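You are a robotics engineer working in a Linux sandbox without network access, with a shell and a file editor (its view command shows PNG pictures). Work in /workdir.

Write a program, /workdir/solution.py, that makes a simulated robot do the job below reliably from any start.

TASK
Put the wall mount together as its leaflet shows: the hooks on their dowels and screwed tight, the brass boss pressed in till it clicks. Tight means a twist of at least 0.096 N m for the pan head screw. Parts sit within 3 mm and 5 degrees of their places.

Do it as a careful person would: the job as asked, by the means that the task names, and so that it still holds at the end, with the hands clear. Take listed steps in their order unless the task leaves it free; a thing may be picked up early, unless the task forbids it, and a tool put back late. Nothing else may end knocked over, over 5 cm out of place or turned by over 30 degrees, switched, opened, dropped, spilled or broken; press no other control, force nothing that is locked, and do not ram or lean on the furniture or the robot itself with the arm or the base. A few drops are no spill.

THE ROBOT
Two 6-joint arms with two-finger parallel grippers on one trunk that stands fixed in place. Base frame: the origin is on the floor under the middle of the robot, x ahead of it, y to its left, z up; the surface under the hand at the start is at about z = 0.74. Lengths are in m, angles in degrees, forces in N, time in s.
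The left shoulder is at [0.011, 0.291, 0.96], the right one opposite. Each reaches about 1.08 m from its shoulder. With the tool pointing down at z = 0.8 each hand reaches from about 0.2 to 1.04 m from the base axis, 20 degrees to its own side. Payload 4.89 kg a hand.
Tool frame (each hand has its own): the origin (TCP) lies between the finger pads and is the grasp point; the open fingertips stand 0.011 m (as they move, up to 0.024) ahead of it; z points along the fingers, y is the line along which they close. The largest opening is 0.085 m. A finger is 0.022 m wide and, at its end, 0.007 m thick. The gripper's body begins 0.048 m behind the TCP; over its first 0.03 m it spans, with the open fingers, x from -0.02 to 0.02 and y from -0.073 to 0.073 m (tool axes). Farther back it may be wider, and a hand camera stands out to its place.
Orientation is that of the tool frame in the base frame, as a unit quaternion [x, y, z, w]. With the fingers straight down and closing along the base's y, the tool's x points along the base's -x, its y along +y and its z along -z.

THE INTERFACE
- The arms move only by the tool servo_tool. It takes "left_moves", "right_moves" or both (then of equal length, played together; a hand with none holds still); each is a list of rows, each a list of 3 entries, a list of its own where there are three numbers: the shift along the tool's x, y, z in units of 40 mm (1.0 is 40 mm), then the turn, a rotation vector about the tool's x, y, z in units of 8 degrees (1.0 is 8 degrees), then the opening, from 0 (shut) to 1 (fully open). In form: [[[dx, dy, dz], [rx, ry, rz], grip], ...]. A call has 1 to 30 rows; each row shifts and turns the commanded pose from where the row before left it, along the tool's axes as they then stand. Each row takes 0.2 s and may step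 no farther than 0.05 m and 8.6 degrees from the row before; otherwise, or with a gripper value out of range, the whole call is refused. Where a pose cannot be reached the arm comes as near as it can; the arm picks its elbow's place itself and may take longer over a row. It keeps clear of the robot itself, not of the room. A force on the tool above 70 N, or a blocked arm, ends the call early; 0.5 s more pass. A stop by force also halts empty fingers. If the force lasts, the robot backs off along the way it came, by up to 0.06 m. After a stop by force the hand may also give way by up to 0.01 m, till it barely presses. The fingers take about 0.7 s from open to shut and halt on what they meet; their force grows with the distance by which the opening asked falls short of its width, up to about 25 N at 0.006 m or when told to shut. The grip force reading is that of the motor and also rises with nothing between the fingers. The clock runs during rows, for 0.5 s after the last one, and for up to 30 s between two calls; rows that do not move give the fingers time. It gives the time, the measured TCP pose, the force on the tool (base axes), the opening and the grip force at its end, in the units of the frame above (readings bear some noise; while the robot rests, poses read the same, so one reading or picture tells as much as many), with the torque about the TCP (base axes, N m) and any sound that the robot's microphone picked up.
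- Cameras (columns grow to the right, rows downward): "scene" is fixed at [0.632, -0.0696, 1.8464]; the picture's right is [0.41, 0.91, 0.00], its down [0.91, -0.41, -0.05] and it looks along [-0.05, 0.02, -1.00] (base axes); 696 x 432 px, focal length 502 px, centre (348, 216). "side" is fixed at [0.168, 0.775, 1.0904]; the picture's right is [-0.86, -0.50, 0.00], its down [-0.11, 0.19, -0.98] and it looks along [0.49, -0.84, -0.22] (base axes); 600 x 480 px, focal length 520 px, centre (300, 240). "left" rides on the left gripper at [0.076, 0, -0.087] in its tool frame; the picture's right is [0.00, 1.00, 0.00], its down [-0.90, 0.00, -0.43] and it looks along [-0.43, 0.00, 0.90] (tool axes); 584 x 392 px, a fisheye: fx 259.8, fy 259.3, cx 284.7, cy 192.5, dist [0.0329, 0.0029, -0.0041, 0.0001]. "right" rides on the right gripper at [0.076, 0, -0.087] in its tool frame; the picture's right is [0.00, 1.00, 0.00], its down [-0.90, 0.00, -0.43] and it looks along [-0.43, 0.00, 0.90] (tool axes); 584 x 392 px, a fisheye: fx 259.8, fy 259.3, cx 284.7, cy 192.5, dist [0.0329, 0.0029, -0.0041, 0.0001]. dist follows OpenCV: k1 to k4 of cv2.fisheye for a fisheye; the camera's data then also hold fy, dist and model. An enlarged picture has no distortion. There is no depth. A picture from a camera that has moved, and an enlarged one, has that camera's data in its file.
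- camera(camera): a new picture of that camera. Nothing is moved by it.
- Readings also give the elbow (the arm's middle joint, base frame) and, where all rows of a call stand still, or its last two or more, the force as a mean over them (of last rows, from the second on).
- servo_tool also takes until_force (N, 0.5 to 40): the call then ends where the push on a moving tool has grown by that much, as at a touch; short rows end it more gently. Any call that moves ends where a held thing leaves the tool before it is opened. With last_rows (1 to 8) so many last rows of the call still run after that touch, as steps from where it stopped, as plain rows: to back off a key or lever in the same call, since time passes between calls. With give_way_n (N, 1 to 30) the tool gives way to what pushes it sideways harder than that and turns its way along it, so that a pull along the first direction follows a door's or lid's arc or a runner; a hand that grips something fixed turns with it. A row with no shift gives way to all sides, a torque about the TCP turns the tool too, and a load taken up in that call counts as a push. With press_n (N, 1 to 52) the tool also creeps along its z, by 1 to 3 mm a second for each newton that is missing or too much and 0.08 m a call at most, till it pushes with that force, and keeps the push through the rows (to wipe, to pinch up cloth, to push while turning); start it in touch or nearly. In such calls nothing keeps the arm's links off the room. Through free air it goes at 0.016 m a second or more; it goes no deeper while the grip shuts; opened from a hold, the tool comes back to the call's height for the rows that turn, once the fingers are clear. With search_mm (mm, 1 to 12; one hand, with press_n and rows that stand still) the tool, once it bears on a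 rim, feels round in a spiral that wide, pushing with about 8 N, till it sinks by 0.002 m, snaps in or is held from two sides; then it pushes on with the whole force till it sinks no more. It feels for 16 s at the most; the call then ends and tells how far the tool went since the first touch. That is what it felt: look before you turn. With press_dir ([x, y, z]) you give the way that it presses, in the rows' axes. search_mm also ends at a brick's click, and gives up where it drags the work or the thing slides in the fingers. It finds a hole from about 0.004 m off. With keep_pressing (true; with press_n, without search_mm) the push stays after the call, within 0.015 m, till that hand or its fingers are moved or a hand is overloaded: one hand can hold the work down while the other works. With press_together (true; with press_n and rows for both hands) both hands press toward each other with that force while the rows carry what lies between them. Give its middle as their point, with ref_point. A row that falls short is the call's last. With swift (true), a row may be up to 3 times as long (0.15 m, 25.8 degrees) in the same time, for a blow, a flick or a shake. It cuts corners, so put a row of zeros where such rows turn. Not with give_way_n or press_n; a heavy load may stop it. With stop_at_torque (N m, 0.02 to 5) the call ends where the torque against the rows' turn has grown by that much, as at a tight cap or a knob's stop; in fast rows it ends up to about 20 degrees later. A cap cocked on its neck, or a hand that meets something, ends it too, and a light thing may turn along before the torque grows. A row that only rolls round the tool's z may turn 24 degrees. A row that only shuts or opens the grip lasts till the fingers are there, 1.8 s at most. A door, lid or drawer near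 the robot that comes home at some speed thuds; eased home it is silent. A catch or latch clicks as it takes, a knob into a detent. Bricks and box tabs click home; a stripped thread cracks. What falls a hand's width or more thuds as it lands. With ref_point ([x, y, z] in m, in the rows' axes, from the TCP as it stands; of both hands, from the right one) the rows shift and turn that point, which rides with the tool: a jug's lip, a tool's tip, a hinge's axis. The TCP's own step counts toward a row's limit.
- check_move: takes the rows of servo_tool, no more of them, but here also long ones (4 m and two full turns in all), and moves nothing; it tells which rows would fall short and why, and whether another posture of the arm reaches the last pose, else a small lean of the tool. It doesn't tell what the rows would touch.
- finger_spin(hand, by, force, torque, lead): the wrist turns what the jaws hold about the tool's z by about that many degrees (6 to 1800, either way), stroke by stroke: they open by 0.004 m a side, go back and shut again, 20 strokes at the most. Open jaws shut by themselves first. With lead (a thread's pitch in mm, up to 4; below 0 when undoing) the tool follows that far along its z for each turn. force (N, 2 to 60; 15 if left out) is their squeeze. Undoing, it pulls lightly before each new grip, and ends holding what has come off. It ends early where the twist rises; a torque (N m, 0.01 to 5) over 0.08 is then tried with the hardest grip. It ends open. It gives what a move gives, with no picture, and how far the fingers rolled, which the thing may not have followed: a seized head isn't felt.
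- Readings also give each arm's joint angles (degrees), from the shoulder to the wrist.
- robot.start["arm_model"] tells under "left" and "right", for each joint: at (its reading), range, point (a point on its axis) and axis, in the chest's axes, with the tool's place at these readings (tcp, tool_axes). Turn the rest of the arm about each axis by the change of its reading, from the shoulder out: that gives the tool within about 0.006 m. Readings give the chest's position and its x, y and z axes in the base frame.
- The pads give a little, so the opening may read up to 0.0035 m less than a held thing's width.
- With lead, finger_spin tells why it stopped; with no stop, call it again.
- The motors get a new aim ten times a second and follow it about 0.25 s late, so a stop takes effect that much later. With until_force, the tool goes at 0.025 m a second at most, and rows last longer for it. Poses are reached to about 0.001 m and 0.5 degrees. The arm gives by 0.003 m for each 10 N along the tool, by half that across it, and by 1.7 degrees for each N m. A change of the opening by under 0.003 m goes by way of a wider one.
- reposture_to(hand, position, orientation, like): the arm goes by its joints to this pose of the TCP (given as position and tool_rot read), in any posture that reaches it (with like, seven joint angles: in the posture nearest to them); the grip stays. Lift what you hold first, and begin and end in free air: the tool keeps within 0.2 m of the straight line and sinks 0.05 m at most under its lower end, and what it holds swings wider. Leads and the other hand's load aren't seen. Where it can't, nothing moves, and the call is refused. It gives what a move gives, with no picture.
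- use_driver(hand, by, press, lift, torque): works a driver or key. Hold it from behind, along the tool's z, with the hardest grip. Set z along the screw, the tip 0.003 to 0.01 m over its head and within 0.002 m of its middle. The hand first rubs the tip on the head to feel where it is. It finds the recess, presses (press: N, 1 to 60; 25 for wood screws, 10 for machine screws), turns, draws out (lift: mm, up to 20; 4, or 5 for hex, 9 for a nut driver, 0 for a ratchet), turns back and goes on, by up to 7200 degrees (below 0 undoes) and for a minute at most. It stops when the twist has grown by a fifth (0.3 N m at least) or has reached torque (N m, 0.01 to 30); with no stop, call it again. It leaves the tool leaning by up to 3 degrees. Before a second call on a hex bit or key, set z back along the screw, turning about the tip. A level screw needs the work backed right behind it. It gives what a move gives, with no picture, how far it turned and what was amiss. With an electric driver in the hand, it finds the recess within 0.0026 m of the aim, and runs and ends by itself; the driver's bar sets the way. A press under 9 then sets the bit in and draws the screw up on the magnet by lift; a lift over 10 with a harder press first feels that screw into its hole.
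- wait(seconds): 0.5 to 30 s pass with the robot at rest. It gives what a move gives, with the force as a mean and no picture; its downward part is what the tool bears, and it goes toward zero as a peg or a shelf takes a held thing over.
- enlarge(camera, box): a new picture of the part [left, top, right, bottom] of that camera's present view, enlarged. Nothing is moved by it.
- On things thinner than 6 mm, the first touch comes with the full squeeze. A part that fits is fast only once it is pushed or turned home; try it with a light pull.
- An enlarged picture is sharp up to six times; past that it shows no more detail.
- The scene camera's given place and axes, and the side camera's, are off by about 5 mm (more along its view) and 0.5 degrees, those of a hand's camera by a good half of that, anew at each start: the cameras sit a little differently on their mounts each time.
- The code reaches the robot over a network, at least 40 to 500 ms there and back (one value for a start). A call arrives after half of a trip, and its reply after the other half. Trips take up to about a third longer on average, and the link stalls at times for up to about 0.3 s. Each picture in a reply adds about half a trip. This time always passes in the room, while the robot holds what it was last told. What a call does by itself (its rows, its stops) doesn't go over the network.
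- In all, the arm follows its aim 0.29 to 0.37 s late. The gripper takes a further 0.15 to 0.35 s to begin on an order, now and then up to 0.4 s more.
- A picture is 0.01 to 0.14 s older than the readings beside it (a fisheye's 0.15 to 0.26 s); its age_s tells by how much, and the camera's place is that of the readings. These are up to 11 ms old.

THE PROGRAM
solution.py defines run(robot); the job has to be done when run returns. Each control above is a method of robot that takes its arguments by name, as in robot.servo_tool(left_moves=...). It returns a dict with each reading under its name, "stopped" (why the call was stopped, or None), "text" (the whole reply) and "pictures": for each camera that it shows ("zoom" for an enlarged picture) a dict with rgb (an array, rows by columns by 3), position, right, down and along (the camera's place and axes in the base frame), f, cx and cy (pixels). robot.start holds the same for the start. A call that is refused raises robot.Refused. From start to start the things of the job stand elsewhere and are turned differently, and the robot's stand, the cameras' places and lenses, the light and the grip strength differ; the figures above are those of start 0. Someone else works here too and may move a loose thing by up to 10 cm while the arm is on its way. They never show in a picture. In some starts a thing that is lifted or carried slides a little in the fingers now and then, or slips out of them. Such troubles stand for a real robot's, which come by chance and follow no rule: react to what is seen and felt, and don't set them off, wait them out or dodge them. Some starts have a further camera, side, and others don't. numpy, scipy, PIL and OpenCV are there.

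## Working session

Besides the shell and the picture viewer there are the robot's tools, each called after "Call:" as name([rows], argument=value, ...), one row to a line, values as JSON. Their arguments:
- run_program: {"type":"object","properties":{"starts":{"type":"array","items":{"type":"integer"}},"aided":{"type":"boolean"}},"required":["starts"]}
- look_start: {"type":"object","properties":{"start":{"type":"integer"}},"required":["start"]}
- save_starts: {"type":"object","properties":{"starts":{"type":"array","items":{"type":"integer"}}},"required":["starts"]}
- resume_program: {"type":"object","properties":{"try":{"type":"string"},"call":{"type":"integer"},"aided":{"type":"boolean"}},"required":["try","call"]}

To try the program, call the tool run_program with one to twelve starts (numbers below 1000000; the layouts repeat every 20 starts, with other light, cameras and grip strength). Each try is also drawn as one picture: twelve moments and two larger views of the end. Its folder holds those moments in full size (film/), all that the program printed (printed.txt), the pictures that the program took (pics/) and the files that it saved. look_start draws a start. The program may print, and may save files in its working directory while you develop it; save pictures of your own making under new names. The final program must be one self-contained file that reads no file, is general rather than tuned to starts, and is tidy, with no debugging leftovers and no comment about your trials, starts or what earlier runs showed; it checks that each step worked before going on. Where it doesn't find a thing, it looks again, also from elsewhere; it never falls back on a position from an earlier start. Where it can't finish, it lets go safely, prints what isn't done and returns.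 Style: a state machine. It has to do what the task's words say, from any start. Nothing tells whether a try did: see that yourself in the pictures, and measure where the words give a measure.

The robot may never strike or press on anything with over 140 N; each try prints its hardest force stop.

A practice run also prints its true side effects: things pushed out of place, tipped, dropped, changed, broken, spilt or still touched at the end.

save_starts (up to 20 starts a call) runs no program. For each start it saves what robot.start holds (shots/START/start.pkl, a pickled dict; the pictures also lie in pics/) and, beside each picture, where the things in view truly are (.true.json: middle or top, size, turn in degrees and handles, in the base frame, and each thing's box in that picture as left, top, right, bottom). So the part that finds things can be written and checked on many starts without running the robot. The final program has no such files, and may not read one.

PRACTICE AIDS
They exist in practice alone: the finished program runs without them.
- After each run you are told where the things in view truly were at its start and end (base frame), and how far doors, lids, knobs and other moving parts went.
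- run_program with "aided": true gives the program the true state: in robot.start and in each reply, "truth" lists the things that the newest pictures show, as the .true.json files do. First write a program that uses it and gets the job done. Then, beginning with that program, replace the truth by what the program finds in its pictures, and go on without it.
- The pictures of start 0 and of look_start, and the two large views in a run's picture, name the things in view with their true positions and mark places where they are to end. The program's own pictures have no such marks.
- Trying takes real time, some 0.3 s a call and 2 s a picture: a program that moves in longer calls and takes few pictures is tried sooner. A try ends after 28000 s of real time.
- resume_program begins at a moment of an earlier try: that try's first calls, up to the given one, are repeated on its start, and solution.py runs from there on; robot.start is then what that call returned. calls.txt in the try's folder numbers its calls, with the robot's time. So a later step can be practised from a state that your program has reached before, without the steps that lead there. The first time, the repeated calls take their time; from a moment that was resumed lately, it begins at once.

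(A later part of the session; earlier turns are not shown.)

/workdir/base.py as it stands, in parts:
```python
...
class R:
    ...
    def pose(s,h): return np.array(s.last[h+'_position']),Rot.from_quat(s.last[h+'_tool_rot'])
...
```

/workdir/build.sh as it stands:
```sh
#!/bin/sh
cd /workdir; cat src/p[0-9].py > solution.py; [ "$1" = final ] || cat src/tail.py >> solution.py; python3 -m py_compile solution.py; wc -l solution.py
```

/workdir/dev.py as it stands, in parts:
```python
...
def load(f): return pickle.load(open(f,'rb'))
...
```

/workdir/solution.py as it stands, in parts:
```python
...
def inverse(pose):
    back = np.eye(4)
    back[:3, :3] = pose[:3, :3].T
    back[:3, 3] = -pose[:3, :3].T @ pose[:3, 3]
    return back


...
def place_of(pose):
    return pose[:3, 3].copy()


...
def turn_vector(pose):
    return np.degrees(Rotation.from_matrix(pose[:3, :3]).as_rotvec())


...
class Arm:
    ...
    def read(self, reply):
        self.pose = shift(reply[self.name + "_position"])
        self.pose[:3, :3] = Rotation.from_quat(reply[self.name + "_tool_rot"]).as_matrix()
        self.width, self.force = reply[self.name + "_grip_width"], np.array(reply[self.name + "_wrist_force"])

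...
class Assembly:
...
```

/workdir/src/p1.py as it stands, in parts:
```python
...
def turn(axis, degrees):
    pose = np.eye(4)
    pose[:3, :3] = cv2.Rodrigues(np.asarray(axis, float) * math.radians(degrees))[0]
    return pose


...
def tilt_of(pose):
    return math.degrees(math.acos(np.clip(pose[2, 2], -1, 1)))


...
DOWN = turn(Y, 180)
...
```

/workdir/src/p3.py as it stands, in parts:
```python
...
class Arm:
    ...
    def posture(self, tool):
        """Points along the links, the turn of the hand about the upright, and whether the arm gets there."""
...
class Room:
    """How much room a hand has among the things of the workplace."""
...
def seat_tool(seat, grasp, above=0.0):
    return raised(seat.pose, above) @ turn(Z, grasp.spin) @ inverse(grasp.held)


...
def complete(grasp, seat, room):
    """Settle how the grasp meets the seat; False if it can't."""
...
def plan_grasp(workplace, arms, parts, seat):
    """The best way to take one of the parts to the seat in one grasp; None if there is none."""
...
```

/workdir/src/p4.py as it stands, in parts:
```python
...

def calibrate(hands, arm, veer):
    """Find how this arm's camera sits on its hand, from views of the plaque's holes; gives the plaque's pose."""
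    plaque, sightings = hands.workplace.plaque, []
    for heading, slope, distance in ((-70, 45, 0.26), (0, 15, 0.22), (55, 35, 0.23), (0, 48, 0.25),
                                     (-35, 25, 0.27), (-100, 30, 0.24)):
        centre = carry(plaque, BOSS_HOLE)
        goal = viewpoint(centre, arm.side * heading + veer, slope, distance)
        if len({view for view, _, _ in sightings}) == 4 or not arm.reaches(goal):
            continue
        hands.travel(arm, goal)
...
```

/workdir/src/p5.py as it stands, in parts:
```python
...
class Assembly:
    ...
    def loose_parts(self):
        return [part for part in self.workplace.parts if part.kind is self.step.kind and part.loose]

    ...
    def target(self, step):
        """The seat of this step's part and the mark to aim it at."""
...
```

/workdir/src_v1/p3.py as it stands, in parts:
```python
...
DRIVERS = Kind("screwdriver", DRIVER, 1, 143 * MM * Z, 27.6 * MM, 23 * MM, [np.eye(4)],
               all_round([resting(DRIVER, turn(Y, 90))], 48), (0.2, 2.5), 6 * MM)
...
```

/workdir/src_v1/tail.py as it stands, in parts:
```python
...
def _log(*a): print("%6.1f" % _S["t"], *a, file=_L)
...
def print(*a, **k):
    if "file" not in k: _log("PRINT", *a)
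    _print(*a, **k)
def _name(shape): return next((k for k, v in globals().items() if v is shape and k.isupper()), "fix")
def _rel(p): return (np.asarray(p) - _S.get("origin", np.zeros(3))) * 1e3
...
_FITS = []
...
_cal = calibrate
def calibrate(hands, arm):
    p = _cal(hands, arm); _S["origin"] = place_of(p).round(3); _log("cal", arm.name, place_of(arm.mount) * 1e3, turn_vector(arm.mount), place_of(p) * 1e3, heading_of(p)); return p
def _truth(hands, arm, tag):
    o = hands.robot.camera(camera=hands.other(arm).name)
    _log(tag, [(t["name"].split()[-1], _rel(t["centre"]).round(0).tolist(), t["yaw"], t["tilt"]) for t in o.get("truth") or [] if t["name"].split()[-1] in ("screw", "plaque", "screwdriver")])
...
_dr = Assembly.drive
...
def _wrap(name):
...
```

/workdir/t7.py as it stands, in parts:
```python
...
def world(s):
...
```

```bash
cd /workdir && cat src/p5.py
```

```text
# ---------------------------------------------------------------- the state machine

class State(enum.Enum):
    FIND_PLAQUE = enum.auto()
    CALIBRATE = enum.auto()
    SURVEY = enum.auto()
    NEXT_STEP = enum.auto()
    SEARCH = enum.auto()
    RELOCATE = enum.auto()
    APPROACH = enum.auto()
    PICK = enum.auto()
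    SET_DOWN = enum.auto()
    AIM = enum.auto()
    INSERT = enum.auto()
    RELEASE = enum.auto()
    CHECK = enum.auto()
    PRESS = enum.auto()
    DRIVE = enum.auto()
    TRY_TWIST = enum.auto()
    WITHDRAW = enum.auto()
    RECOVER = enum.auto()
    GIVE_UP = enum.auto()
    FINISH = enum.auto()
    DONE = enum.auto()


@dataclass(eq=False)
class Step:
    words: str
    kind: Kind
    side: int = None    # which of the two holes or screws
    part: Part = None   # what was fitted, once the step is done
    setbacks: int = 0

    @property
    def drives(self):
        return self.kind is DRIVERS and self.side is not None


SIDES = ("left", "right")
DOWEL_DEPTH, BOSS_DEPTH, SCREW_LENGTH = 15 * MM, 8 * MM, 24 * MM
DRIVING_TWIST, TIGHT = 0.2, 0.16    # N m; the task asks for 0.096 at least
MOST_SETBACKS = 12
TILES = [(-0.03, y) for y in (0.33, 0.11, -0.33, -0.11)]
OUTSKIRTS = [(0.2, 0.36), (0, 0.5), (-0.2, 0.3), (-0.2, 0), (-0.2, -0.3), (0, -0.5), (0.2, -0.36)]


def stowing():
    return Step("put the screwdriver back", DRIVERS)


class Assembly:
    """The leaflet's steps. Each state is the method of its name, which gives the next state."""

    def __init__(self, robot):
        self.robot, self.hands, self.workplace = robot, Hands(robot), None
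        self.steps = ([Step(f"put in the {SIDES[side]} dowel", DOWELS, side) for side in (1, 0)]
                      + [Step(f"put on the {SIDES[side]} hook", HOOKS, side) for side in (1, 0)]
                      + [Step(f"put in the {SIDES[side]} screw", SCREWS, side) for side in (0, 1)]
                      + [Step(f"tighten the {SIDES[side]} screw", DRIVERS, side) for side in (0, 1)]
                      + [stowing(), Step("press in the boss", BOSSES)])
        self.step, self.undone = self.steps[0], []
        self.grasp = self.seat = self.mark = None
        self.calibrated = {}
        self.clues = []                 # where to look first for a missing part; None once it has been looked for
        self.plaque_in_doubt = self.tight = False
        self.pecks = self.presses = self.driver_weight = 0

    def run(self):
        state = State.FIND_PLAQUE
        while state is not State.DONE:
            try:
                state = getattr(self, state.name.lower())()
            except (Mishap, self.robot.Refused) as trouble:
                print(f"Setback while about to {self.step.words}: {trouble}")
                self.step.setbacks += 1
                state = State.GIVE_UP if self.step.setbacks > MOST_SETBACKS else State.RECOVER

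    def fitted(self, kind, side):
        return next(step.part for step in self.steps if step.kind is kind and step.side == side)

    def loose_parts(self):
        return [part for part in self.workplace.parts if part.kind is self.step.kind and part.loose]

    def holding(self):
        return self.grasp and self.grasp.arm.grasp

    def clicked(self):
        return self.step.kind is BOSSES and "snap" in self.hands.heard

    def target(self, step):
        """The seat of this step's part and the mark to aim it at."""
        plaque, board = self.workplace.plaque, self.workplace.board
        if step.kind is DOWELS:
            hole = carry(plaque, DOWEL_HOLES[step.side])
            return Seat(placed(plaque, hole - DOWEL_DEPTH * Z), DOWEL_DEPTH, 7 * MM), Mark(hole, 4.17 * MM)
        if step.kind is HOOKS:
            dowel, proud = self.fitted(DOWELS, step.side), DOWEL.high[2] - DOWEL_DEPTH
            top = carry(dowel.pose, DOWEL.high[2] * Z)
            return Seat(placed(plaque, (*top[:2], plaque[2, 3])), proud, 8 * MM, spins=[0]), Mark(top, 4 * MM, dowel)
        if step.kind is SCREWS:
            bore = carry(self.fitted(HOOKS, step.side).pose, HOOK_BORE)
            return Seat(placed(plaque, bore - HOOK_BORE[2] * Z), HOOK_BORE[2], 6 * MM), Mark(bore, 2.75 * MM)
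        if step.kind is BOSSES:
            hole = carry(plaque, BOSS_HOLE)
            return Seat(placed(plaque, hole - BOSS_DEPTH * Z), BOSS_DEPTH, 4 * MM), Mark(hole, 6.27 * MM)
        if step.drives:
            screw = self.fitted(SCREWS, step.side)
            head = carry(screw.pose, SCREW.high[2] * Z)
            return Seat(placed(plaque, head), 0, 0, lean=8), Mark(head, 4.5 * MM, screw)
        foot = carry(board, STAND_SPOT)
        return Seat(placed(board, foot), STAND.high[2], 0.03, spins=[0]), Mark(foot + STAND.high[2] * Z, 3.7 * MM)

    # ------------------------------------------------------------ getting to know the workplace

    def find_plaque(self):
        """Get a first idea of the plaque's place from the fixed cameras."""
        spots, best = lattice((0.35, -0.3, 0.7705), (0.9, 0.25, 0.7705), 0.008), Fit(None, 0, 0)
        for camera in ("scene", "side"):
            if best.score < 0.35 and camera in self.robot.start["pictures"]:
                view = View(self.robot.camera(camera=camera)["pictures"][camera])
                guesses = scan(view, PLAQUE, [turn(Z, heading) for heading in (-8, -4, 0, 4, 8)], spots, 0.008, 4)
                fits = [fit([view], PLAQUE, guess, [8, 8, 0, 0, 0, 4], 6 * MM) for guess in guesses]
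                best = max([best, *fits], key=lambda found: found.score)
        if best.score < 0.3:
            for arm in self.hands.arms:
                self.hands.go(arm, raised(arm.rest, 0.02 * self.step.setbacks), 0.045)
            raise Mishap("the plaque is not to be seen")
        self.workplace = self.hands.workplace = Workplace(best.pose)
        self.workplace.parts.append(Part(DRIVERS, best.pose @ shift(STAND_SPOT)))
        return State.CALIBRATE

    def calibrate(self):
        workplace, veer = self.workplace, 25 * math.sin(2 * self.step.setbacks)
        for arm in self.hands.arms[::-1]:
            if arm not in self.calibrated:
                self.calibrated[arm] = workplace.board = workplace.plaque = calibrate(self.hands, arm, veer)
        left, right = (self.calibrated[arm] for arm in self.hands.arms)
        middle = shift((place_of(left) + place_of(right)) / 2)
        workplace.board = workplace.plaque = middle @ turn(Z, (heading_of(left) + heading_of(right)) / 2)
        workplace.parts[0].pose = workplace.board @ shift(STAND_SPOT)
        return State.SURVEY

    def look_around(self, centre, heading, slope, distance, fallen):
        arm, view = self.hands.look_from(centre, heading, slope, distance, 0.86 * distance)
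        if view:
            look_over(self.hands, arm, view, centre, 0.55 * distance, fallen)

    def survey(self):
        for x, y in TILES:
            self.look_around(carry(self.workplace.board, (x, y, BOARD)), 0, 22, 0.43, fallen=False)
        return State.NEXT_STEP

    def search(self):
        """Look for what is missing: where it was last seen, then all over from one side after another."""
        board, clues = self.workplace.board, self.clues or []
        lookouts = [(clue, heading, slope, 0.34) for heading, slope in ((0, 15), (60, 30), (-60, 30)) for clue in clues]
        lookouts += [(carry(board, (x, y, BOARD)), heading, 25, 0.4) for heading in (-50, 50, 0) for x, y in TILES]
        lookouts += [(carry(board, (x, y, BOARD)), 0, 15, 0.4) for x, y in OUTSKIRTS]
        for centre, heading, slope, distance in lookouts:
            if self.hands.missing():
                self.look_around(centre, heading + 9 * self.step.setbacks % 27, slope, distance, fallen=True)
        self.clues = None
        if not self.loose_parts():
            self.step.setbacks += MOST_SETBACKS // 2
            raise Mishap(f"the {self.step.kind.name} is not to be found")
        return State.NEXT_STEP

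    def relocate(self):
        """Look at the whole plaque again, and move what is fitted to it along with it."""
        workplace, self.plaque_in_doubt = self.workplace, False
        riders = [part for part in workplace.parts if not part.loose]
        for heading in (0, -30, 30):
            view = self.hands.look_from(place_of(workplace.plaque), heading, 20, 0.3, 0.26)[1]
            found = view and sight_plaque(view, workplace.plaque, [(part.kind.shape, part.pose) for part in riders])
            if found and found.score > 0.3:
                change = levelled(found.pose, workplace.plaque[2, 3]) @ inverse(workplace.plaque)
                workplace.plaque = change @ workplace.plaque
                for part in riders:
                    part.pose = change @ part.pose
                return State.NEXT_STEP
        raise Mishap("the plaque does not lie where it did")

    # ------------------------------------------------------------ fetching a part

    def next_step(self):
        waiting = [step for step in self.steps if not step.part]
        if not waiting:
            return State.FINISH
        workplace, arms = self.workplace, self.hands.arms
        self.step, self.pecks, self.presses = waiting[0], 0, 0
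        if self.plaque_in_doubt:
            return State.RELOCATE
        self.seat, self.mark = self.target(self.step)
        if self.holding():
            if self.can_seat(self.seat):
                return State.AIM
            self.seat = None
        elif not self.loose_parts() or (self.clues is not None and self.hands.missing()):
            return State.SEARCH
        else:
            self.grasp = plan_grasp(workplace, arms, self.loose_parts(), self.seat)
            if self.grasp:
                return State.APPROACH
        if self.step.drives:
            self.steps.insert(self.steps.index(self.step), stowing())
            raise Mishap("the screwdriver has to be taken anew from its stand")
        self.step.setbacks += 1
        if self.holding():
            return State.SET_DOWN
        (self.grasp, self.seat), self.mark = plan_relay(workplace, arms, self.loose_parts(), self.seat), None
        return State.APPROACH

    def can_seat(self, seat):
        """Whether the part can be brought to the seat as it is held."""
        slid = np.linalg.norm(carry(self.grasp.held, self.grasp.point))
        return not (self.step.drives and slid > 0.02) and complete(self.grasp, seat, Room(self.workplace))

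    def approach(self):
        """Hover over the part and see that it, and what is round it, are still as they were."""
        hands, workplace, grasp = self.hands, self.workplace, self.grasp
        arm, part = grasp.arm, grasp.part
        self.clues = [part.middle]
        arm.opening = grasp.width + FINGER_PLAY
        hands.travel(arm, raised(part.pose @ inverse(grasp.held), grasp.hover))
        look_over(hands, arm, hands.look(arm, part.middle, 0.24), part.middle, 0.13)
        if part not in workplace.parts:
            raise Mishap(f"the {part.kind.name} is not where it was")
        found = refit(hands.look(arm, part.middle, 2.6 * part.kind.shape.radius), workplace, part, 3 * MM)
        if found.score < 0.25:
            workplace.parts.remove(part)
            raise Mishap(f"the {part.kind.name} is not where it was")
        part.pose = found.pose
        if Room(workplace).leeway(arm, part.pose @ inverse(grasp.held), arm.opening, grasp.hover) < MM:
            raise Mishap(f"there is no room for the fingers at the {part.kind.name}")
        return State.PICK

    def pick(self):
        """Take the part and lift it till the fingers would be clear of it, had it stayed behind."""
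        hands, workplace, grasp = self.hands, self.workplace, self.grasp
        arm, part = grasp.arm, grasp.part
        tool = part.pose @ inverse(grasp.held)
        to_the_floor = Room(workplace).gaps(arm, tool, grasp.width)[1] < 1.5 * MM
        hands.settle(arm, raised(tool, grasp.overlap + 8 * MM), 1.2 * MM)
        if hands.lower(arm, tool[2, 3] - 2.5 * MM * to_the_floor, 5, 5 * MM) and arm.pose[2, 3] > tool[2, 3] + 2.5 * MM:
            raise Mishap(f"the fingers met something at the {part.kind.name}")
        hands.grip(arm, 0)
        workplace.parts.remove(part)
        grasp.held = inverse(arm.pose) @ part.pose
        grasp.held[1, 3] -= carry(grasp.held, grasp.point)[1]
        arm.grasp, hands.heard = grasp, ""
        hands.check_hold(arm)
        hands.go(arm, raised(arm.aim, grasp.overlap + 3 * MM), 6 * MM)
        return State.AIM if self.mark else State.SET_DOWN

    def let_go(self):
        """Open the fingers and draw them off the part."""
        hands, grasp = self.hands, self.grasp
        arm = grasp.arm
        grasp.part.pose = arm.pose @ grasp.held
        hands.grip(arm, grasp.width + FINGER_PLAY)
        arm.grasp, self.clues = None, [grasp.part.middle]
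        back = arm.aim @ shift(0, 0, -0.016)
        hands.move(arm, arm.between(arm.aim, back, 8 * MM, 8) + arm.between(back, raised(back, grasp.hover - 0.014), 0.012, 8))

    def set_down(self):
        """Put the part down on a free spot."""
        hands, workplace, grasp = self.hands, self.workplace, self.grasp
        arm, part = grasp.arm, grasp.part
        if not self.seat:
            rests = [rest_at(spot, part, part.pose) for spot in workplace.free_spots(part, place_of(arm.pose))]
            rests += [rest_at(spot, part, arm.pose @ grasp.held) for spot in workplace.free_spots(part, place_of(arm.pose))]
            self.seat = next((rest for rest in rests if complete(grasp, rest, Room(workplace))), rests[-1])
        tool = seat_tool(self.seat, grasp)
        hands.travel(arm, raised(tool, 0.02))
        hands.lower(arm, tool[2, 3] - 6 * MM, 3, 1.5 * MM)
        self.let_go()
        return State.NEXT_STEP

    # ------------------------------------------------------------ fitting it

    def hover(self):
        """A pose over the seat from which the hand's own camera sees the mark past the part."""
        grasp, room = self.grasp, Room(self.workplace)
        arm, over = grasp.arm, seat_tool(self.seat, grasp, self.seat.depth + 0.016)
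        across = over[:3, 1] * np.sign(over[:3, 1] @ (arm.side * Y - 0.3 * X))
        away = unit((place_of(over) - place_of(over @ CAMERA)) * (1, 1, 0))
        options = [shift(way * reach * MM) @ over for reach in (0, 12, 18, 24, 32) for way in (across, away, -across)]

        def covered(tool):
            if not arm.reaches(tool) or min(room.gaps(arm, tool, arm.width, loaded=True)) < 6 * MM:
                return 2.0
            eye, things = place_of(tool @ CAMERA), self.workplace.things() + [(grasp.part.kind.shape, tool @ grasp.held)]
            rim = self.mark.centre + 1.3 * (self.mark.outline - self.mark.centre)
            return (hidden(rim, eye, things) | behind_hands(rim, eye, [(tool, hand_boxes(arm.width))])).mean()

        return min(options, key=covered)

    def aim(self):
        """Carry the part over its seat and see both at once, with this hand's camera and from the side."""
        hands, workplace, grasp, mark = self.hands, self.workplace, self.grasp, self.mark
        arm, shape = grasp.arm, grasp.part.kind.shape
        tool = self.hover()
        hands.travel(arm, tool)
        body = carry(tool @ grasp.held, shape.cloud[shape.cloud[:, 2] < 0.075])
        body = body[::max(len(body) // 40, 1)]
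        facing = -hands.other(arm).side * Y
        hands.watch(arm, tool, np.vstack([mark.outline] * 3 + [body - 2 * shape.high[1] * facing]))
        hands.check_hold(arm)
        both = np.vstack([mark.outline, body])
        views = hands.look_twice(arm, (both.min(0) + both.max(0)) / 2, np.linalg.norm(np.ptp(both, axis=0)) + 0.02)
        others = workplace.things(but=mark.part) + [(shape, arm.pose @ grasp.held)]
        here, there = (mark.find(view, others) for view in views)
        if here is not None and there is not None and np.linalg.norm(here - there) < 3.5 * MM:
            hands.observer_shift = hands.observer_shift + here - there
            views[1].displace(here - there)
        found = fit_held(views, arm, workplace.things())
        if found.score < 0.25:
            raise Mishap(f"the {grasp.part.kind.name} is not to be made out between the fingers")
        grasp.held = inverse(arm.pose) @ found.pose
        if here is None and there is None:
            self.plaque_in_doubt = self.step.setbacks > 0
            raise Mishap("the place for the part is not to be seen")
        seen = there if here is None else here
        self.seat.pose, mark.centre = shift(seen - mark.centre) @ self.seat.pose, seen
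        if not self.can_seat(replace(self.seat, spins=[grasp.spin])):
            raise Mishap(f"the {grasp.part.kind.name} has slid too far in the fingers")
        return State.DRIVE if self.step.drives else State.INSERT

    def insert(self):
        """Lower the part into its seat; where it lands on the rim, lift it and try again close by."""
        hands, grasp, seat = self.hands, self.grasp, self.seat
        arm = grasp.arm
        rim = seat_tool(seat, grasp, seat.depth)
        for _ in range(3):
            wander = 0.3 * MM * math.sqrt(max(self.pecks - 1, 0)) * turn(Z, 137.5 * self.pecks)[:3, 0]
            self.pecks += 1
            hands.settle(arm, shift(wander) @ raised(rim, 3 * MM), 0.5 * MM)
            hands.lower(arm, rim[2, 3] - 4 * MM, 3, 1.2 * MM)
            if self.clicked():
                return State.RELEASE
            if arm.pose[2, 3] < rim[2, 3] - 2.2 * MM:
                home = seat_tool(seat, grasp, grasp.short)
                hands.lower(arm, home[2, 3] - 1.5 * MM * (not grasp.short), 4, 2 * MM)
                return State.RELEASE
            hands.go(arm, raised(arm.aim, 4 * MM))
        if self.pecks % 12 == 0:
            raise Mishap(f"the {grasp.part.kind.name} does not go in")
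        return State.AIM

    def release(self):
        self.let_go()
        return State.CHECK

    def check(self):
        """See how the part sits, and go on, press it home, or take it for loose again."""
        workplace, part, home = self.workplace, self.grasp.part, self.seat.pose
        kind, shape = part.kind, part.kind.shape
        workplace.parts = [other for other in workplace.parts if other is not part]
        views = self.hands.look_twice(self.grasp.arm, carry(home, shape.middle) + 4 * MM * Z, 2.6 * shape.radius + 8 * MM)
        found = fit_seated(views, part, home, min(self.seat.depth, 0.016), others=workplace.things())
        if found.score < 0.22 and not self.clicked():
            raise Mishap(f"the {kind.name} is not to be seen in its place")
        part.pose = home if self.clicked() else found.pose
        workplace.parts.append(part)
        proud, silent = part.pose[2, 3] - home[2, 3], kind is BOSSES and not self.clicked()
        if kind in (DOWELS, HOOKS, BOSSES) and (proud > 2 * MM or silent) and self.presses < 3:
            return State.PRESS
        if proud > 3 * MM or (kind is HOOKS and abs(heading_of(inverse(home) @ part.pose)) > 1.6):
            raise Mishap(f"the {kind.name} does not sit right")
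        if silent:
            print("The boss is pressed home, but no click was heard.")
        part.loose, self.step.part = kind is DRIVERS, part
        return State.NEXT_STEP

    def press(self):
        """Push the part home with the shut fingertips."""
        hands, part, arm = self.hands, self.grasp.part, self.grasp.arm
        room, top = Room(self.workplace, but=part), part.kind.shape.high[2] + fingertip(0)
        home = place_of(self.seat.pose) + top * Z
        tools = [placed(pointing(heading, lean), home) for lean in (0, 10) for heading in range(-165, 180, 15)]
        tools = [tool for tool in tools if room.leeway(arm, tool, 0, 0.03) > 4 * MM]
        if not tools:
            raise Mishap(f"there is no room to press the {part.kind.name}")
        tool = min(tools, key=lambda tool: np.linalg.norm(turn_vector(inverse(arm.aim) @ tool)) + 5 * tilt_of(tool @ DOWN))
        self.presses += 1
        hands.grip(arm, 0)
        over = raised(tool, part.pose[2, 3] - self.seat.pose[2, 3] + 5 * MM)
        hands.travel(arm, raised(over, 0.012))
        hands.settle(arm, over, MM)
        hands.lower(arm, home[2] - 0.02, 25 + 5 * self.presses if part.kind is BOSSES else 12, 1.5 * MM)
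        hands.go(arm, raised(tool, 0.04), 8 * MM)
        hands.grip(arm, 0.05)
        return State.CHECK

    # ------------------------------------------------------------ driving a screw

    def drive(self):
        """Set the bit over the screw's head and turn the screw till it resists."""
        hands, arm, self.tight = self.hands, self.grasp.arm, False
        hands.settle(arm, seat_tool(self.seat, self.grasp, 5 * MM), MM)
        self.driver_weight = hands.weigh(arm)
        for _ in range(5):
            stopped = hands.call("use_driver", hand=arm.name, by=7200, press=10, lift=4, torque=DRIVING_TWIST)["stopped"]
            arm.aim = arm.pose
            hands.check_hold(arm)
            if stopped:
                return State.TRY_TWIST if "twist" in stopped else State.WITHDRAW
        return State.WITHDRAW

    def try_twist(self):
        """Turn on in small steps till the screw bears the twist, then ease the bit back to the middle of its play."""
        hands, arm = self.hands, self.grasp.arm
        for _ in range(24):
            hands.follow(arm, [arm.aim @ turn(Z, 1.5)] * 3, press_n=10)
            self.tight = arm.torque[2] > TIGHT
            if self.tight:
                break
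        arm.aim = placed(arm.aim, place_of(arm.pose))
        hands.go(arm, arm.aim @ turn(Z, -4.5))
        return State.WITHDRAW

    def withdraw(self):
        """Ease the bit out of the head; where it sticks and the plaque comes along, set that down and rock the bit."""
        hands, workplace, arm, screw = self.hands, self.workplace, self.grasp.arm, self.mark.part
        start, tip = arm.aim, shift(place_of(arm.pose @ self.grasp.held))
        for attempt in range(12):
            poses = []
            for row in range(25):
                rock = turn(turn(Z, 30 * row)[:3, 0], min(0.5 * attempt, 2) * (row < 23))
                twist = turn(Z, attempt % 3 + 1.2 * math.sin(row * math.pi / 3))
                poses.append(raised(tip @ rock @ inverse(tip) @ start @ twist, 6.5 * MM * (row / 24) ** 1.5))
            hands.move(arm, poses)
            if hands.weigh(arm) < self.driver_weight + 1.4:
                break
            hands.go(arm, start, 1.5 * MM)
        else:
            self.step.setbacks += MOST_SETBACKS
            raise Mishap("the bit does not come out of the screw")
        hands.go(arm, raised(arm.aim, 0.016), 4 * MM)
        home = placed(workplace.plaque, carry(self.fitted(HOOKS, self.step.side).pose, HOOK_BORE) - SCREW_LENGTH * Z)
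        found = fit_seated(hands.look_twice(arm, carry(home, 0.03 * Z), 0.05), screw, home, 0.014,
                           floor=home[2, 3] + SCREW_LENGTH - MM,
                           others=workplace.things(but=screw) + [(DRIVER, arm.pose @ self.grasp.held)])
        if found.score > 0.25:
            screw.pose = placed(home, place_of(found.pose))
        if not self.tight or (found.score > 0.25 and found.pose[2, 3] > home[2, 3] + 4.5 * MM):
            raise Mishap("the screw is not yet down and tight")
        screw.pose, self.step.part = home, screw
        return State.NEXT_STEP

    # ------------------------------------------------------------ setbacks and the end

    def recover(self):
        """Get the hands clear after a setback, and find out where things stand."""
        hands, grasp = self.hands, self.grasp
        if self.holding() and not grasp.arm.holds():
            pose = grasp.arm.pose @ grasp.held
            hands.grip(grasp.arm, grasp.width + FINGER_PLAY)
            grasp.arm.grasp, self.clues = None, [place_of(pose), grasp.part.middle]
            if self.mark and not self.step.drives and apart(place_of(pose), self.mark.centre) < 0.04:
                hands.go(grasp.arm, raised(grasp.arm.aim, 0.04), 0.01)
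                return State.CHECK
        if not self.workplace:
            return State.FIND_PLAQUE
        for arm in hands.arms:
            if arm.pose[2, 3] < self.workplace.board[2, 3] + 0.1:
                hands.go(arm, raised(arm.aim, 0.02), 0.01)
        return State.NEXT_STEP if len(self.calibrated) == 2 else State.CALIBRATE

    def give_up(self):
        """Leave the remaining steps undone, but for putting back a screwdriver that is in the hand."""
        stow = self.step.drives and self.holding() and not self.undone
        self.undone += [step.words for step in self.steps if not step.part and step.words not in self.undone]
        self.steps = [step for step in self.steps if step.part]
        if stow:
            self.step = stowing()
            self.steps.append(self.step)
            return State.RECOVER
        return State.FINISH

    def finish(self):
        """Put down what is still held, take the hands away and tell what is not done."""
        for arm in self.hands.arms if self.workplace else []:
            try:
                if arm.grasp:
                    self.seat = None
                    self.set_down()
                self.hands.travel(arm, arm.rest)
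            except (Mishap, self.robot.Refused) as trouble:
                print(f"The {arm.name} hand stays where it is: {trouble}")
                self.hands.grip(arm, FULL_OPENING)
        for words in self.undone:
            print(f"Not done: {words}")
        return State.DONE


def run(robot):
    Assembly(robot).run()
```

```bash
cd /workdir && cat src/tail.py; cat dev.py sm.py fh.py t7.py; ls; ls runs
```

```text
# ======================= development logging (not in the final program)
import pickle as _pk, time as _tm, traceback as _tb, os as _os
np.set_printoptions(precision=2, suppress=True, linewidth=250)
_L = open("log.txt", "w", buffering=1); _S = {"t": 0.0, "n": 0, "truth": {}, "calls": 0}
_os.makedirs("v", exist_ok=True)
def _log(*a): print("%6.1f" % _S["t"], *a, file=_L)
_print = print
def print(*a, **k):
    if "file" not in k: _log("PRINT", *a)
    _print(*a, **k)
def _name(shape): return next((k for k, v in globals().items() if v is shape and k.isupper()), "fix")
def _rel(p): return (np.asarray(p) - _S.get("origin", np.zeros(3))) * 1e3
class _Robot:
    def __init__(s, r): s._r = r; s.start = r.start; s.Refused = r.Refused
    def __getattr__(s, name):
        def f(**kw):
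            o = getattr(s._r, name)(**kw); _S["calls"] += 1
            _S["t"] = o.get("time_s", _S["t"])
            if o.get("truth"): _S["truth"] = o["truth"]
            if name in ("enlarge", "camera"):
                _S["n"] += 1; _S["pic"] = list(o["pictures"].values())[0]; _S["cam"] = kw["camera"]
            else:
                h = kw.get("hand") or ("left" if "left_moves" in kw else "right" if "right_moves" in kw else _S.get("h", "right")); _S["h"] = h
                extra = {k: v for k, v in o.items() if not k.startswith(("left_", "right_", "chest", "time_s", "text", "pictures", "truth", "stopped in")) and v and "allow" not in k}
                if extra.get("stopped"): extra["stopped"] = extra["stopped"][:110].replace("the force on the tool changed by as much as was asked; the commanded pose now lies", "touch")
                opts = {k: v for k, v in kw.items() if not k.endswith("_moves")}
                _S["last"] = (h, "#%d %s %s n%d %s" % (_S["calls"], name[:6], h[0], len(kw.get(h + "_moves", [])), opts or ""), "at %s F%s T%s w%.1f %s" % (_rel(o[h + "_position"]), np.array(o[h + "_wrist_force"]), np.array(o[h + "_ft_torque"]), o[h + "_grip_width"] * 1e3, extra or ""))
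                _log("   ", *_S["last"][1:])
            return o
        return f
_vi = View.__init__
def _vinit(s, picture, *a, **k):
    _vi(s, picture, *a, **k); s.n = _S["n"]; s.rgb = picture["rgb"]
    _pk.dump((dict(picture, rgb=cv2.imencode(".jpg", picture["rgb"], [cv2.IMWRITE_JPEG_QUALITY, 96, cv2.IMWRITE_JPEG_SAMPLING_FACTOR, cv2.IMWRITE_JPEG_SAMPLING_FACTOR_444])[1]), a), open("v/%03d.pkl" % s.n, "wb"))
    _log("    pic", s.n, _S["cam"], "f%.0f" % s.f)
View.__init__ = _vinit
_FITS = []
_fit = fit
def fit(views, shape, pose, *a, **k):
    f = _fit(views, shape, pose, *a, **k); who = _tb.extract_stack(limit=2)[0].name
    _FITS.append(([v.n for v in views], _name(shape), f.pose, f.score, who, [v.eye.copy() for v in views]))
    if who not in ("look_over",) and (who not in ("refit", "locate") or f.score > 0.2):
        _log("      fit", who, _name(shape), [v.n for v in views], "%.2f seen %.2f" % (f.score, f.seen), "at", _rel(place_of(f.pose)), "d", (place_of(f.pose) - place_of(pose)) * 1e3, "dr", turn_vector(f.pose @ inverse(pose)))
    return f
_mf = Mark.find
def _mfind(s, view, others):
    r = _mf(s, view, others); _log("      mark", view.n, None if r is None else ((r - s.centre) * 1e3, _rel(r))); return r
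Mark.find = _mfind
_fo = Hands.follow
def _follow(s, arm, poses, **o):
    r = _fo(s, arm, poses, **o); g = [arm.aim, *poses][-1]
    _log("        err", (place_of(arm.pose) - place_of(g)) * 1e3, turn_vector(arm.pose @ inverse(g))); return r
Hands.follow = _follow
_cal = calibrate
def calibrate(hands, arm):
    p = _cal(hands, arm); _S["origin"] = place_of(p).round(3); _log("cal", arm.name, place_of(arm.mount) * 1e3, turn_vector(arm.mount), place_of(p) * 1e3, heading_of(p)); return p
def _truth(hands, arm, tag):
    o = hands.robot.camera(camera=hands.other(arm).name)
    _log(tag, [(t["name"].split()[-1], _rel(t["centre"]).round(0).tolist(), t["yaw"], t["tilt"]) for t in o.get("truth") or [] if t["name"].split()[-1] in ("screw", "plaque", "screwdriver")])
_we = Hands.weigh
def _weigh(s, arm):
    r = _we(s, arm); _log("hang %.1f" % r)
    if _S["truth"]: _truth(s, arm, "      truth")
    return r
Hands.weigh = _weigh
_dr = Assembly.drive
def _drive(s):
    r = _dr(s); arm = s.grasp.arm
    if _S["truth"]: _truth(s.hands, arm, "      truth")
    if PROBE and s.step.side == 1 and "twist" in (s.outcome or ""):
        for k in range(14):
            o = s.hands.call("servo_tool", **{arm.name + "_moves": [[[0, 0, 0], [0, 0, 3 / 8], 0]] + [[[0, 0, 0], [0, 0, 0], 0]] * 6}, press_n=10)
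            _truth(s.hands, arm, "      probe %d %s" % (3 * k + 3, o[arm.name + "_ft_torque"]))
            if abs(o[arm.name + "_ft_torque"][2]) > 0.3: break
        s.hands.call("servo_tool", **{arm.name + "_moves": [[[0, 0, -0.05], [0, 0, 0], 0]] + [[[0, 0, 0], [0, 0, 0], 0]] * 2})
        arm.aim = arm.pose
    return r
Assembly.drive = _drive
PROBE = True
def _wrap(name):
    g = getattr(Assembly, name)
    def f(s, *a):
        t = _tm.process_time(); _log("==", name.upper(), s.step.words)
        try: return g(s, *a)
        finally:
            if name in ("survey", "search"): _log("parts", [(p.kind.name, _rel(p.middle).round(0).tolist(), round(tilt_of(p.pose))) for p in s.workplace.parts])
            if name == "next_step" and s.grasp: _log("grasp", s.grasp.arm.name, "cost %.0f lean %.0f spin %.0f short %.0f" % (s.grasp.cost, tilt_of(s.grasp.held @ DOWN), s.grasp.spin, s.grasp.short * 1e3), _rel(s.grasp.part.middle))
            if name in ("release", "press", "withdraw", "aim", "recover") and _S["truth"]: _log("truth", [(t["name"].split()[-1], _rel(t["centre"]).round(0).tolist(), t["yaw"], t["tilt"]) for t in _S["truth"] if "wall" not in t["name"]])
            if _tm.process_time() - t > 3: _log("cpu %.1f" % (_tm.process_time() - t))
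            _pk.dump(_FITS, open("fits.pkl", "wb"))
    setattr(Assembly, name, f)
for _s in State:
    if _s is not State.DONE: _wrap(_s.name.lower())
def run(robot):
    try: Assembly(_Robot(robot)).run()
    except Exception: _log(_tb.format_exc()); _print(_tb.format_exc()[-600:])
    _print("time", _S["t"], "pics", _S["n"])
import pickle,glob,time,sys
exec(''.join(open(f).read() for f in sorted(glob.glob('/workdir/src/p[0-9].py'))))
from PIL import Image
from tr import truth
np.set_printoptions(precision=2,suppress=True,linewidth=200)
def load(f): return pickle.load(open(f,'rb'))
def mountof(x): x=np.array(x); return shift(x[:3]*MM)@turn(x[3:],1)
CAL0={'left':mountof([ 0.37,-1.42,-0.49,-0.07,0.08,-0.06]),'right':mountof([ 0.16,-0.18,-2.02,0.03,0.19,-0.33])}
def rgb_of(view): return np.clip(np.exp(view.logs)-12,0,255).astype(np.uint8)
def draw(im,view,shape,pose,col=(255,0,0),sc=1):
    eye=carry(inverse(pose),view.eye); p,t,w=shape.edges(eye); p=carry(pose,p[~shape.hides(p,eye)])
    p=p[view.shows(p)]
    for u,v in (view.project(p)*sc).astype(int): cv2.circle(im,(u,v),1 if sc*view.f>1000 else 0,col,-1)
    return im
def sheet(ims,out='v/a.png',cols=4,size=400):
    ims=[cv2.resize(i,(size,size*i.shape[0]//i.shape[1]),interpolation=cv2.INTER_AREA) for i in ims]
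    h=max(i.shape[0] for i in ims); W=np.zeros((h*((len(ims)+cols-1)//cols),size*cols,3),np.uint8)
    for k,i in enumerate(ims): W[h*(k//cols):h*(k//cols)+i.shape[0],size*(k%cols):size*(k%cols+1)]=i
    Image.fromarray(W).save(out)
def getview(run,n):
    pic,a=load('runs/%s/v/%03d.pkl'%(run,n)); pic=dict(pic,rgb=cv2.imdecode(pic['rgb'],1)); v=View(pic,*a); v.rgb=pic['rgb']; v.n=n; return v
SH=dict(DOWEL=DOWEL,SCREW=SCREW,BOSS=BOSS,DRIVER=DRIVER,HOOK=HOOK,PLAQUE=PLAQUE)
def show(run,ns,cols=4,size=400,who=None,out='v/a.png',minscore=0.0):
    fits=load('runs/%s/fits.pkl'%run); ims=[]
    for n in ns:
        v=getview(run,n); im=v.rgb.copy()
        c=[f for f in fits if n in f[0] and f[1] in SH and (who is None or f[4] in who) and f[3]>minscore]
        for name in {f[1] for f in c}:
            f=max([f for f in c if f[1]==name],key=lambda f:f[3]); v.eye=f[5][f[0].index(n)]; draw(im,v,SH[name],f[2])
        cv2.putText(im,str(n),(5,25),0,0.8,(255,255,0),2); ims.append(im)
    sheet(ims,out,cols,size)
"""summary of run logs: python3 sm.py 010 [start]"""
import sys, glob, re
for d in sorted(glob.glob("runs/%s_start%s" % (sys.argv[1], sys.argv[2] if len(sys.argv) > 2 else "*")), key=lambda d: int(d.split("start")[1])):
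    print("=====", d)
    cur, line = None, ""
    for l in open(d + "/log.txt"):
        t = l[:6].strip(); b = l[7:].strip()
        m = re.match(r"== (\w+) (.*)", b)
        if m:
            if m[1] not in ("NEXT_STEP",) and m[2] != cur:
                if line: print(line)
                cur = m[2]; line = "%4.0f %s:" % (float(t), " ".join(cur.split()[-2:]))
            if m[1] != "NEXT_STEP": line += " " + m[1][:3]
        elif b.startswith("PRINT"): line += " [[" + b.split(": ", 1)[-1] + "]]"
        elif b.startswith("fit fit_held"):
            m = re.search(r"\] (\S+) seen \S+ at .* d \[(.*)\] dr \[(.*)\]", b); d_ = [float(x) for x in m[2].split()]; r_ = [float(x) for x in m[3].split()]
            if not line.endswith(")"): line += "(%s d%.0f r%.0f)" % (m[1], sum(x * x for x in d_) ** .5, sum(x * x for x in r_) ** .5)
            else: line = line[:-1] + "+)" if not line.endswith("+)") else line
        elif b.startswith("mark") and "None" in b: line += "?"
        elif "'until_force': 3}" in b: line += "."
        elif "use_dr" in b and b.startswith("#"): line += " %s" % (re.search(r"'turned': (-?\d+)", b) or "00")[1] + ("!" + re.search(r"'stopped': '([^']*)", b)[1][4:14] if "stopped" in b else "")
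        elif b.startswith("hang"): line += " h" + b.split()[1]
        if "'heard'" in b: line += " <" + re.search(r"'heard': '([^']*)", b)[1] + ">"
        if "Traceback" in b: line += " TRACEBACK"
    print(line, "END", t)
from dev import *
import re
for d in sorted(glob.glob('runs/%s_start*'%sys.argv[1])):
    groups={}
    for l in open(d+'/log.txt'):
        if 'fit fit_held' in l:
            m=re.search(r'fit_held (\w+) (\[.*?\]) (\S+) seen (\S+) at (\[.*?\]) d (\[.*?\]) dr (\[.*?\])',l); groups.setdefault((m[1],m[2]),[]).append((float(m[3]),np.array(m[5][1:-1].split(),float),np.array(m[6][1:-1].split(),float),m[7]))
    for k,g in groups.items():
        if len(g)>1:
            b=max(g,key=lambda x:x[0]); print(d[5:],k,len(g),'first %.2f best %.2f'%(g[0][0],b[0]),'total d',b[1]-(g[0][1]-g[0][2]),'idx',[x[0] for x in g].index(b[0]))
from dev import *
def world(s):
    T=truth(s); P=np.array([t for t in T if 'plaque' in t['name']][0]['centre']); P[2]=.7705
    W=Workplace(shift(P))
    for t in T:
        for n,K in (('dowel',DOWELS),('hook',HOOKS),('head screw',SCREWS),('boss',BOSSES),('driver',DRIVERS)):
            if n in t['name']:
                c=np.array([*t['centre'][:2],t['foot_top_z'][0]])
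                W.parts.append(Part(K,shift(c)@(turn(Z,t['yaw']+90)@shift(.0155,0,0) if K is HOOKS else np.eye(4))))
    return W
if __name__=='__main__':
  for s in range(20):
    d=load(f'shots/{s}/start.pkl'); arms=[Arm(n,d) for n in ('left','right')]; W=world(s); out=[]; t=time.time()
    for K,seats in ((DOWELS,[Seat(W.plaque@shift(h-.015*Z),.015,.007) for h in DOWEL_HOLES]),(HOOKS,[Seat(W.plaque@shift(h),.015,.008) for h in DOWEL_HOLES]),(SCREWS,[Seat(W.plaque@shift(h),.011,.006) for h in PILOT_HOLES]),(BOSSES,[Seat(W.plaque@shift(BOSS_HOLE-.008*Z),.008,.004)])):
        for seat in seats[::-1]:
            G=[(plan_grasp(W,arms,p,seat),p) for p in W.parts if p.kind is K and p.loose]
            G=[g for g in G if g[0]]
            if not G: out.append(K.name+' NONE'); p=[p for p in W.parts if p.kind is K and p.loose][0]
            else:
                g,p=min(G,key=lambda g:g[0].cost)
                out.append('%s %s c%d l%d s%d/%d sh%d'%(K.name[0],g.arm.name[0],g.cost,round(tilt_of(g.held@DOWN)),g.arm.posture(p.pose@inverse(g.held))[1],g.arm.posture(seat_tool(seat,g))[1],g.short*1e3))
            p.pose,p.loose=seat.pose,False
    print(s,'%.0fs'%(time.time()-t),' | '.join(out),flush=True)
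__pycache__
base.py
build.sh
cal1.py
cal2.py
dev.py
e1.py
e2.py
e3.py
e4.py
e5.py
e6.py
e7.py
e8.py
e9.py
fh.py
h2.py
holes.py
m2.py
m3.py
meas.py
mont.py
pics
runs
shots
sm.py
solution.py
src
src_v1
start0
t1.py
t2.py
t3.py
t4.py
t5.py
t6.py
t7.py
tr.py
v
002_start0
003_start0
004_start0
005_start0
006_start0
007_start0
008_start0
009_start0
009_start11
009_start3
009_start4
009_start5
009_start7
010_start0
010_start1
010_start2
010_start4
011_start1
012_start10
012_start12
012_start13
012_start14
012_start15
012_start6
012_start8
012_start9
```

```bash
cd /workdir && python3 - <<'EOF'
s=open('src/tail.py').read()
a=s.index('_dr = Assembly.drive'); b=s.index('def _wrap(name)')
s=s[:a]+'''_dr = Assembly.drive
def _drive(s):
    r = _dr(s)
    if _S["truth"]: _truth(s.hands, s.grasp.arm, "      truth")
    return r
Assembly.drive = _drive
_tt = Assembly.try_twist
def _try(s):
    r = _tt(s); _log("twist", s.tight)
    if _S["truth"]: _truth(s.hands, s.grasp.arm, "      truth")
    return r
Assembly.try_twist = _try
_pd = pin_down
def pin_down(views, shape, poses, *a, **k):
    f = _pd(views, shape, poses, *a, **k); who = _tb.extract_stack(limit=2)[0].name; pose = poses[0]
    _FITS.append(([v.n for v in views], _name(shape), f.pose, f.score + 1e-6, who, [v.eye.copy() for v in views]))
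    _log("      fit", who, _name(shape), [v.n for v in views], "%.2f seen %.2f" % (f.score, f.seen), "at", _rel(place_of(f.pose)), "d", (place_of(f.pose) - place_of(pose)) * 1e3, "dr", turn_vector(f.pose @ inverse(pose)))
    return f
'''+s[b:]
s=s.replace('def calibrate(hands, arm):\n    p = _cal(hands, arm)','def calibrate(hands, arm, veer):\n    p = _cal(hands, arm, veer)')
s=s.replace('''if who not in ("look_over",) and (who not in ("refit", "locate") or f.score > 0.2):''','''if who not in ("look_over", "pin_down") and (who not in ("refit", "<listcomp>", "sight_plaque") or f.score > 0.2):''')
s=s.replace('("release", "press", "withdraw", "aim", "recover")','("check", "withdraw", "aim", "recover", "search")')
s=s.replace('''if name == "next_step" and s.grasp:''','''if name == "approach":''')
open('src/tail.py','w').write(s)
EOF
./build.sh; grep -n "on_support\|hover_height\|locate(\|last_seen" src/*.py; python3 -m pyflakes solution.py 2>&1 | head; python3 --version
```

```text
1852 solution.py
src/p5.py:171:    def relocate(self):
python3.13: No module named pyflakes
Python 3.13.15
```

```bash
cd /workdir && cat > t8.py <<'EOF'
from t7 import *
class FakeRobot:
    class Refused(Exception): pass
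    def __init__(s,d): s.start=d
def asm(s):
    d=load(f'shots/{s}/start.pkl'); A=Assembly(FakeRobot(d)); A.workplace=A.hands.workplace=world(s); return A
if __name__=='__main__':
  for s in range(int(sys.argv[1]),20,2):
    A=asm(s); W=A.workplace; out=[]; t=time.time()
    for st in A.steps:
        A.step=st; seat,mark=A.target(st)
        if st.kind is DRIVERS and st is not A.steps[6]:
            ok=complete(g,seat,Room(W)); out.append('D%s sh%d sp%d'%(ok,g.short*1e3,g.spin))
            if not st.drives: W.parts.append(g.part)
            continue
        g=plan_grasp(W,A.hands.arms,A.loose_parts(),seat)
        if not g: out.append(st.kind.name+' NONE'); p=A.loose_parts()[0]
        else:
            p=g.part; out.append('%s %s c%d l%d s%d/%d sh%d'%(st.kind.name[0],g.arm.name[0],g.cost,round(tilt_of(g.held@DOWN)),g.arm.posture(p.pose@inverse(g.held))[1],g.arm.posture(seat_tool(seat,g))[1],g.short*1e3))
        if st.kind is DRIVERS: W.parts.remove(p); continue
        p.pose,p.loose,st.part=seat.pose@turn(Z,g.spin if g else 0),False,p
    print(s,'%.0fs'%(time.time()-t),' | '.join(out),flush=True)
EOF
(python3 t8.py 0 > /tmp/a0.txt 2>&1 &) ; python3 t8.py 1 > /tmp/a1.txt 2>&1; sleep 5; cat /tmp/a0.txt /tmp/a1.txt
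```

```text
0 8s d r c16 l0 s0/0 sh0 | d l c18 l0 s0/0 sh0 | h l c17 l0 s-1/0 sh0 | h l c21 l0 s83/0 sh0 | s r c14 l0 s0/0 sh0 | s r c14 l0 s0/0 sh0 | s r c18 l0 s0/0 sh0 | DTrue sh0 sp0 | DTrue sh0 sp0 | b r c22 l0 s0/59 sh2
2 7s d l c17 l0 s0/0 sh0 | d l c17 l0 s0/0 sh0 | h l c21 l0 s-59/0 sh0 | h l c22 l0 s98/0 sh0 | s r c16 l0 s0/0 sh0 | s r c17 l0 s0/0 sh0 | s r c19 l0 s0/0 sh0 | DTrue sh0 sp0 | DTrue sh0 sp0 | b r c24 l0 s0/59 sh2
4 7s d l c12 l0 s0/0 sh0 | d l c11 l0 s0/0 sh0 | h l c13 l0 s-16/0 sh0 | h l c18 l0 s119/0 sh0 | s r c11 l0 s0/0 sh0 | s r c57 l15 s-60/0 sh0 | s r c13 l0 s0/0 sh0 | DTrue sh0 sp0 | DTrue sh0 sp0 | b r c18 l0 s0/59 sh2
6 11s d r c18 l0 s0/0 sh0 | d l c17 l0 s0/0 sh0 | h r c20 l0 s80/0 sh0 | h l c21 l0 s74/0 sh0 | s r c15 l0 s0/0 sh0 | s r c15 l0 s0/0 sh0 | s r c19 l0 s0/0 sh0 | DTrue sh0 sp0 | DTrue sh0 sp0 | b r c22 l0 s0/59 sh2
8 5s d l c17 l0 s0/0 sh0 | d l c17 l0 s0/0 sh0 | h r c19 l0 s-76/0 sh0 | h l c23 l0 s89/0 sh0 | s r c16 l0 s0/0 sh0 | s r c18 l0 s0/0 sh0 | s r c19 l0 s0/0 sh0 | DTrue sh0 sp0 | DTrue sh0 sp0 | b r c23 l0 s0/59 sh2
10 10s d l c16 l0 s0/0 sh0 | d l c16 l0 s0/0 sh0 | h l c17 l0 s7/0 sh0 | h l c24 l0 s-155/0 sh0 | s r c17 l0 s0/0 sh0 | s r c19 l0 s0/0 sh0 | s r c20 l0 s0/0 sh0 | DTrue sh0 sp0 | DTrue sh0 sp0 | b r c23 l0 s0/59 sh2
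12 12s d l c17 l0 s0/0 sh0 | d l c17 l0 s-45/0 sh0 | h l c16 l0 s5/0 sh0 | h l c17 l0 s1/0 sh0 | s r c14 l0 s0/0 sh0 | s r c13 l0 s0/0 sh0 | s r c17 l0 s0/0 sh0 | DTrue sh0 sp0 | DTrue sh0 sp0 | b r c21 l0 s0/59 sh2
14 16s d l c13 l0 s0/0 sh0 | d l c14 l0 s0/0 sh0 | h l c17 l0 s116/0 sh0 | h l c17 l0 s127/0 sh0 | s r c13 l0 s0/0 sh0 | s r c13 l0 s0/0 sh0 | s r c16 l0 s0/0 sh0 | DTrue sh0 sp0 | DTrue sh0 sp0 | b r c20 l0 s0/59 sh2
16 19s d l c17 l0 s0/0 sh0 | d l c16 l0 s0/0 sh0 | h l c20 l0 s-34/0 sh0 | h l c21 l0 s-111/0 sh0 | s r c15 l0 s0/0 sh0 | s r c15 l0 s0/0 sh0 | s r c19 l0 s0/0 sh0 | DTrue sh0 sp0 | DTrue sh0 sp0 | b l c23 l0 s0/59 sh2
1 10s d l c17 l0 s0/0 sh0 | d l c19 l0 s0/0 sh0 | h r c17 l0 s35/0 sh0 | h l c19 l0 s-25/0 sh0 | s r c16 l0 s0/0 sh0 | s r c16 l0 s0/0 sh0 | s r c18 l0 s0/0 sh0 | DTrue sh0 sp0 | DTrue sh0 sp0 | b r c21 l0 s0/59 sh2
3 12s d l c14 l0 s0/0 sh0 | d l c35 l0 s-165/0 sh0 | h l c17 l0 s2/0 sh0 | h l c19 l0 s149/0 sh0 | s r c16 l0 s0/0 sh0 | s r c16 l0 s-15/0 sh0 | s r c18 l0 s0/0 sh0 | DTrue sh0 sp0 | DTrue sh0 sp0 | b r c22 l0 s0/59 sh2
5 7s d l c18 l0 s0/0 sh0 | d l c17 l0 s0/0 sh0 | h l c22 l0 s115/0 sh0 | h l c26 l0 s-7/-180 sh0 | s r c15 l0 s0/0 sh0 | s r c15 l0 s0/0 sh0 | s r c18 l0 s0/0 sh0 | DTrue sh0 sp0 | DTrue sh0 sp0 | b r c21 l0 s0/59 sh2
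7 8s d l c17 l0 s0/0 sh0 | d l c18 l0 s0/0 sh0 | h l c20 l0 s78/0 sh0 | h l c20 l0 s-25/0 sh0 | s r c15 l0 s0/0 sh0 | s r c15 l0 s0/0 sh0 | s r c18 l0 s0/0 sh0 | DTrue sh0 sp0 | DTrue sh0 sp0 | b r c25 l0 s29/59 sh2
9 12s d r c17 l0 s0/0 sh0 | d l c17 l0 s0/0 sh0 | h l c69 l15 s-100/0 sh0 | h l c26 l0 s-160/0 sh0 | s r c17 l0 s0/0 sh0 | s r c16 l0 s0/0 sh0 | s r c19 l0 s0/0 sh0 | DTrue sh0 sp0 | DTrue sh0 sp0 | b r c23 l0 s0/59 sh2
11 9s d r c18 l0 s0/0 sh0 | d l c19 l0 s0/0 sh0 | h r c21 l0 s93/0 sh0 | h l c27 l0 s-11/-180 sh0 | s r c17 l0 s0/0 sh0 | s r c16 l0 s0/0 sh0 | s r c19 l0 s0/0 sh0 | DTrue sh0 sp0 | DTrue sh0 sp0 | b r c22 l0 s0/59 sh2
13 4s d l c18 l0 s0/0 sh0 | d l c17 l0 s0/0 sh0 | h r c20 l0 s-87/0 sh0 | h l c26 l0 s158/0 sh0 | s r c18 l0 s0/0 sh0 | s r c18 l0 s0/0 sh0 | s r c19 l0 s0/0 sh0 | DTrue sh0 sp0 | DTrue sh0 sp0 | b r c26 l0 s-30/59 sh2
15 8s d r c17 l0 s0/0 sh0 | d l c18 l0 s0/0 sh0 | h l c20 l0 s66/0 sh0 | h l c21 l0 s71/0 sh0 | s r c16 l0 s0/0 sh0 | s r c16 l0 s0/0 sh0 | s r c20 l0 s0/0 sh0 | DTrue sh0 sp0 | DTrue sh0 sp0 | b r c24 l0 s0/59 sh2
17 12s d l c17 l0 s0/0 sh0 | d l c17 l0 s0/0 sh0 | h l c19 l0 s-29/0 sh0 | h l c21 l0 s-55/0 sh0 | s l c17 l0 s0/0 sh0 | s r c17 l0 s0/0 sh0 | s r c20 l0 s0/0 sh0 | DTrue sh0 sp0 | DTrue sh0 sp0 | b r c23 l0 s0/59 sh2
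19 8s d l c18 l0 s0/0 sh0 | d l c18 l0 s0/0 sh0 | h l c18 l0 s44/0 sh0 | h l c20 l0 s-134/0 sh0 | s r c16 l0 s0/0 sh0 | s r c62 l15 s-30/0 sh0 | s r c19 l0 s0/0 sh0 | DTrue sh0 sp0 | DTrue sh0 sp0 | b r c23 l0 s0/59 sh2
```

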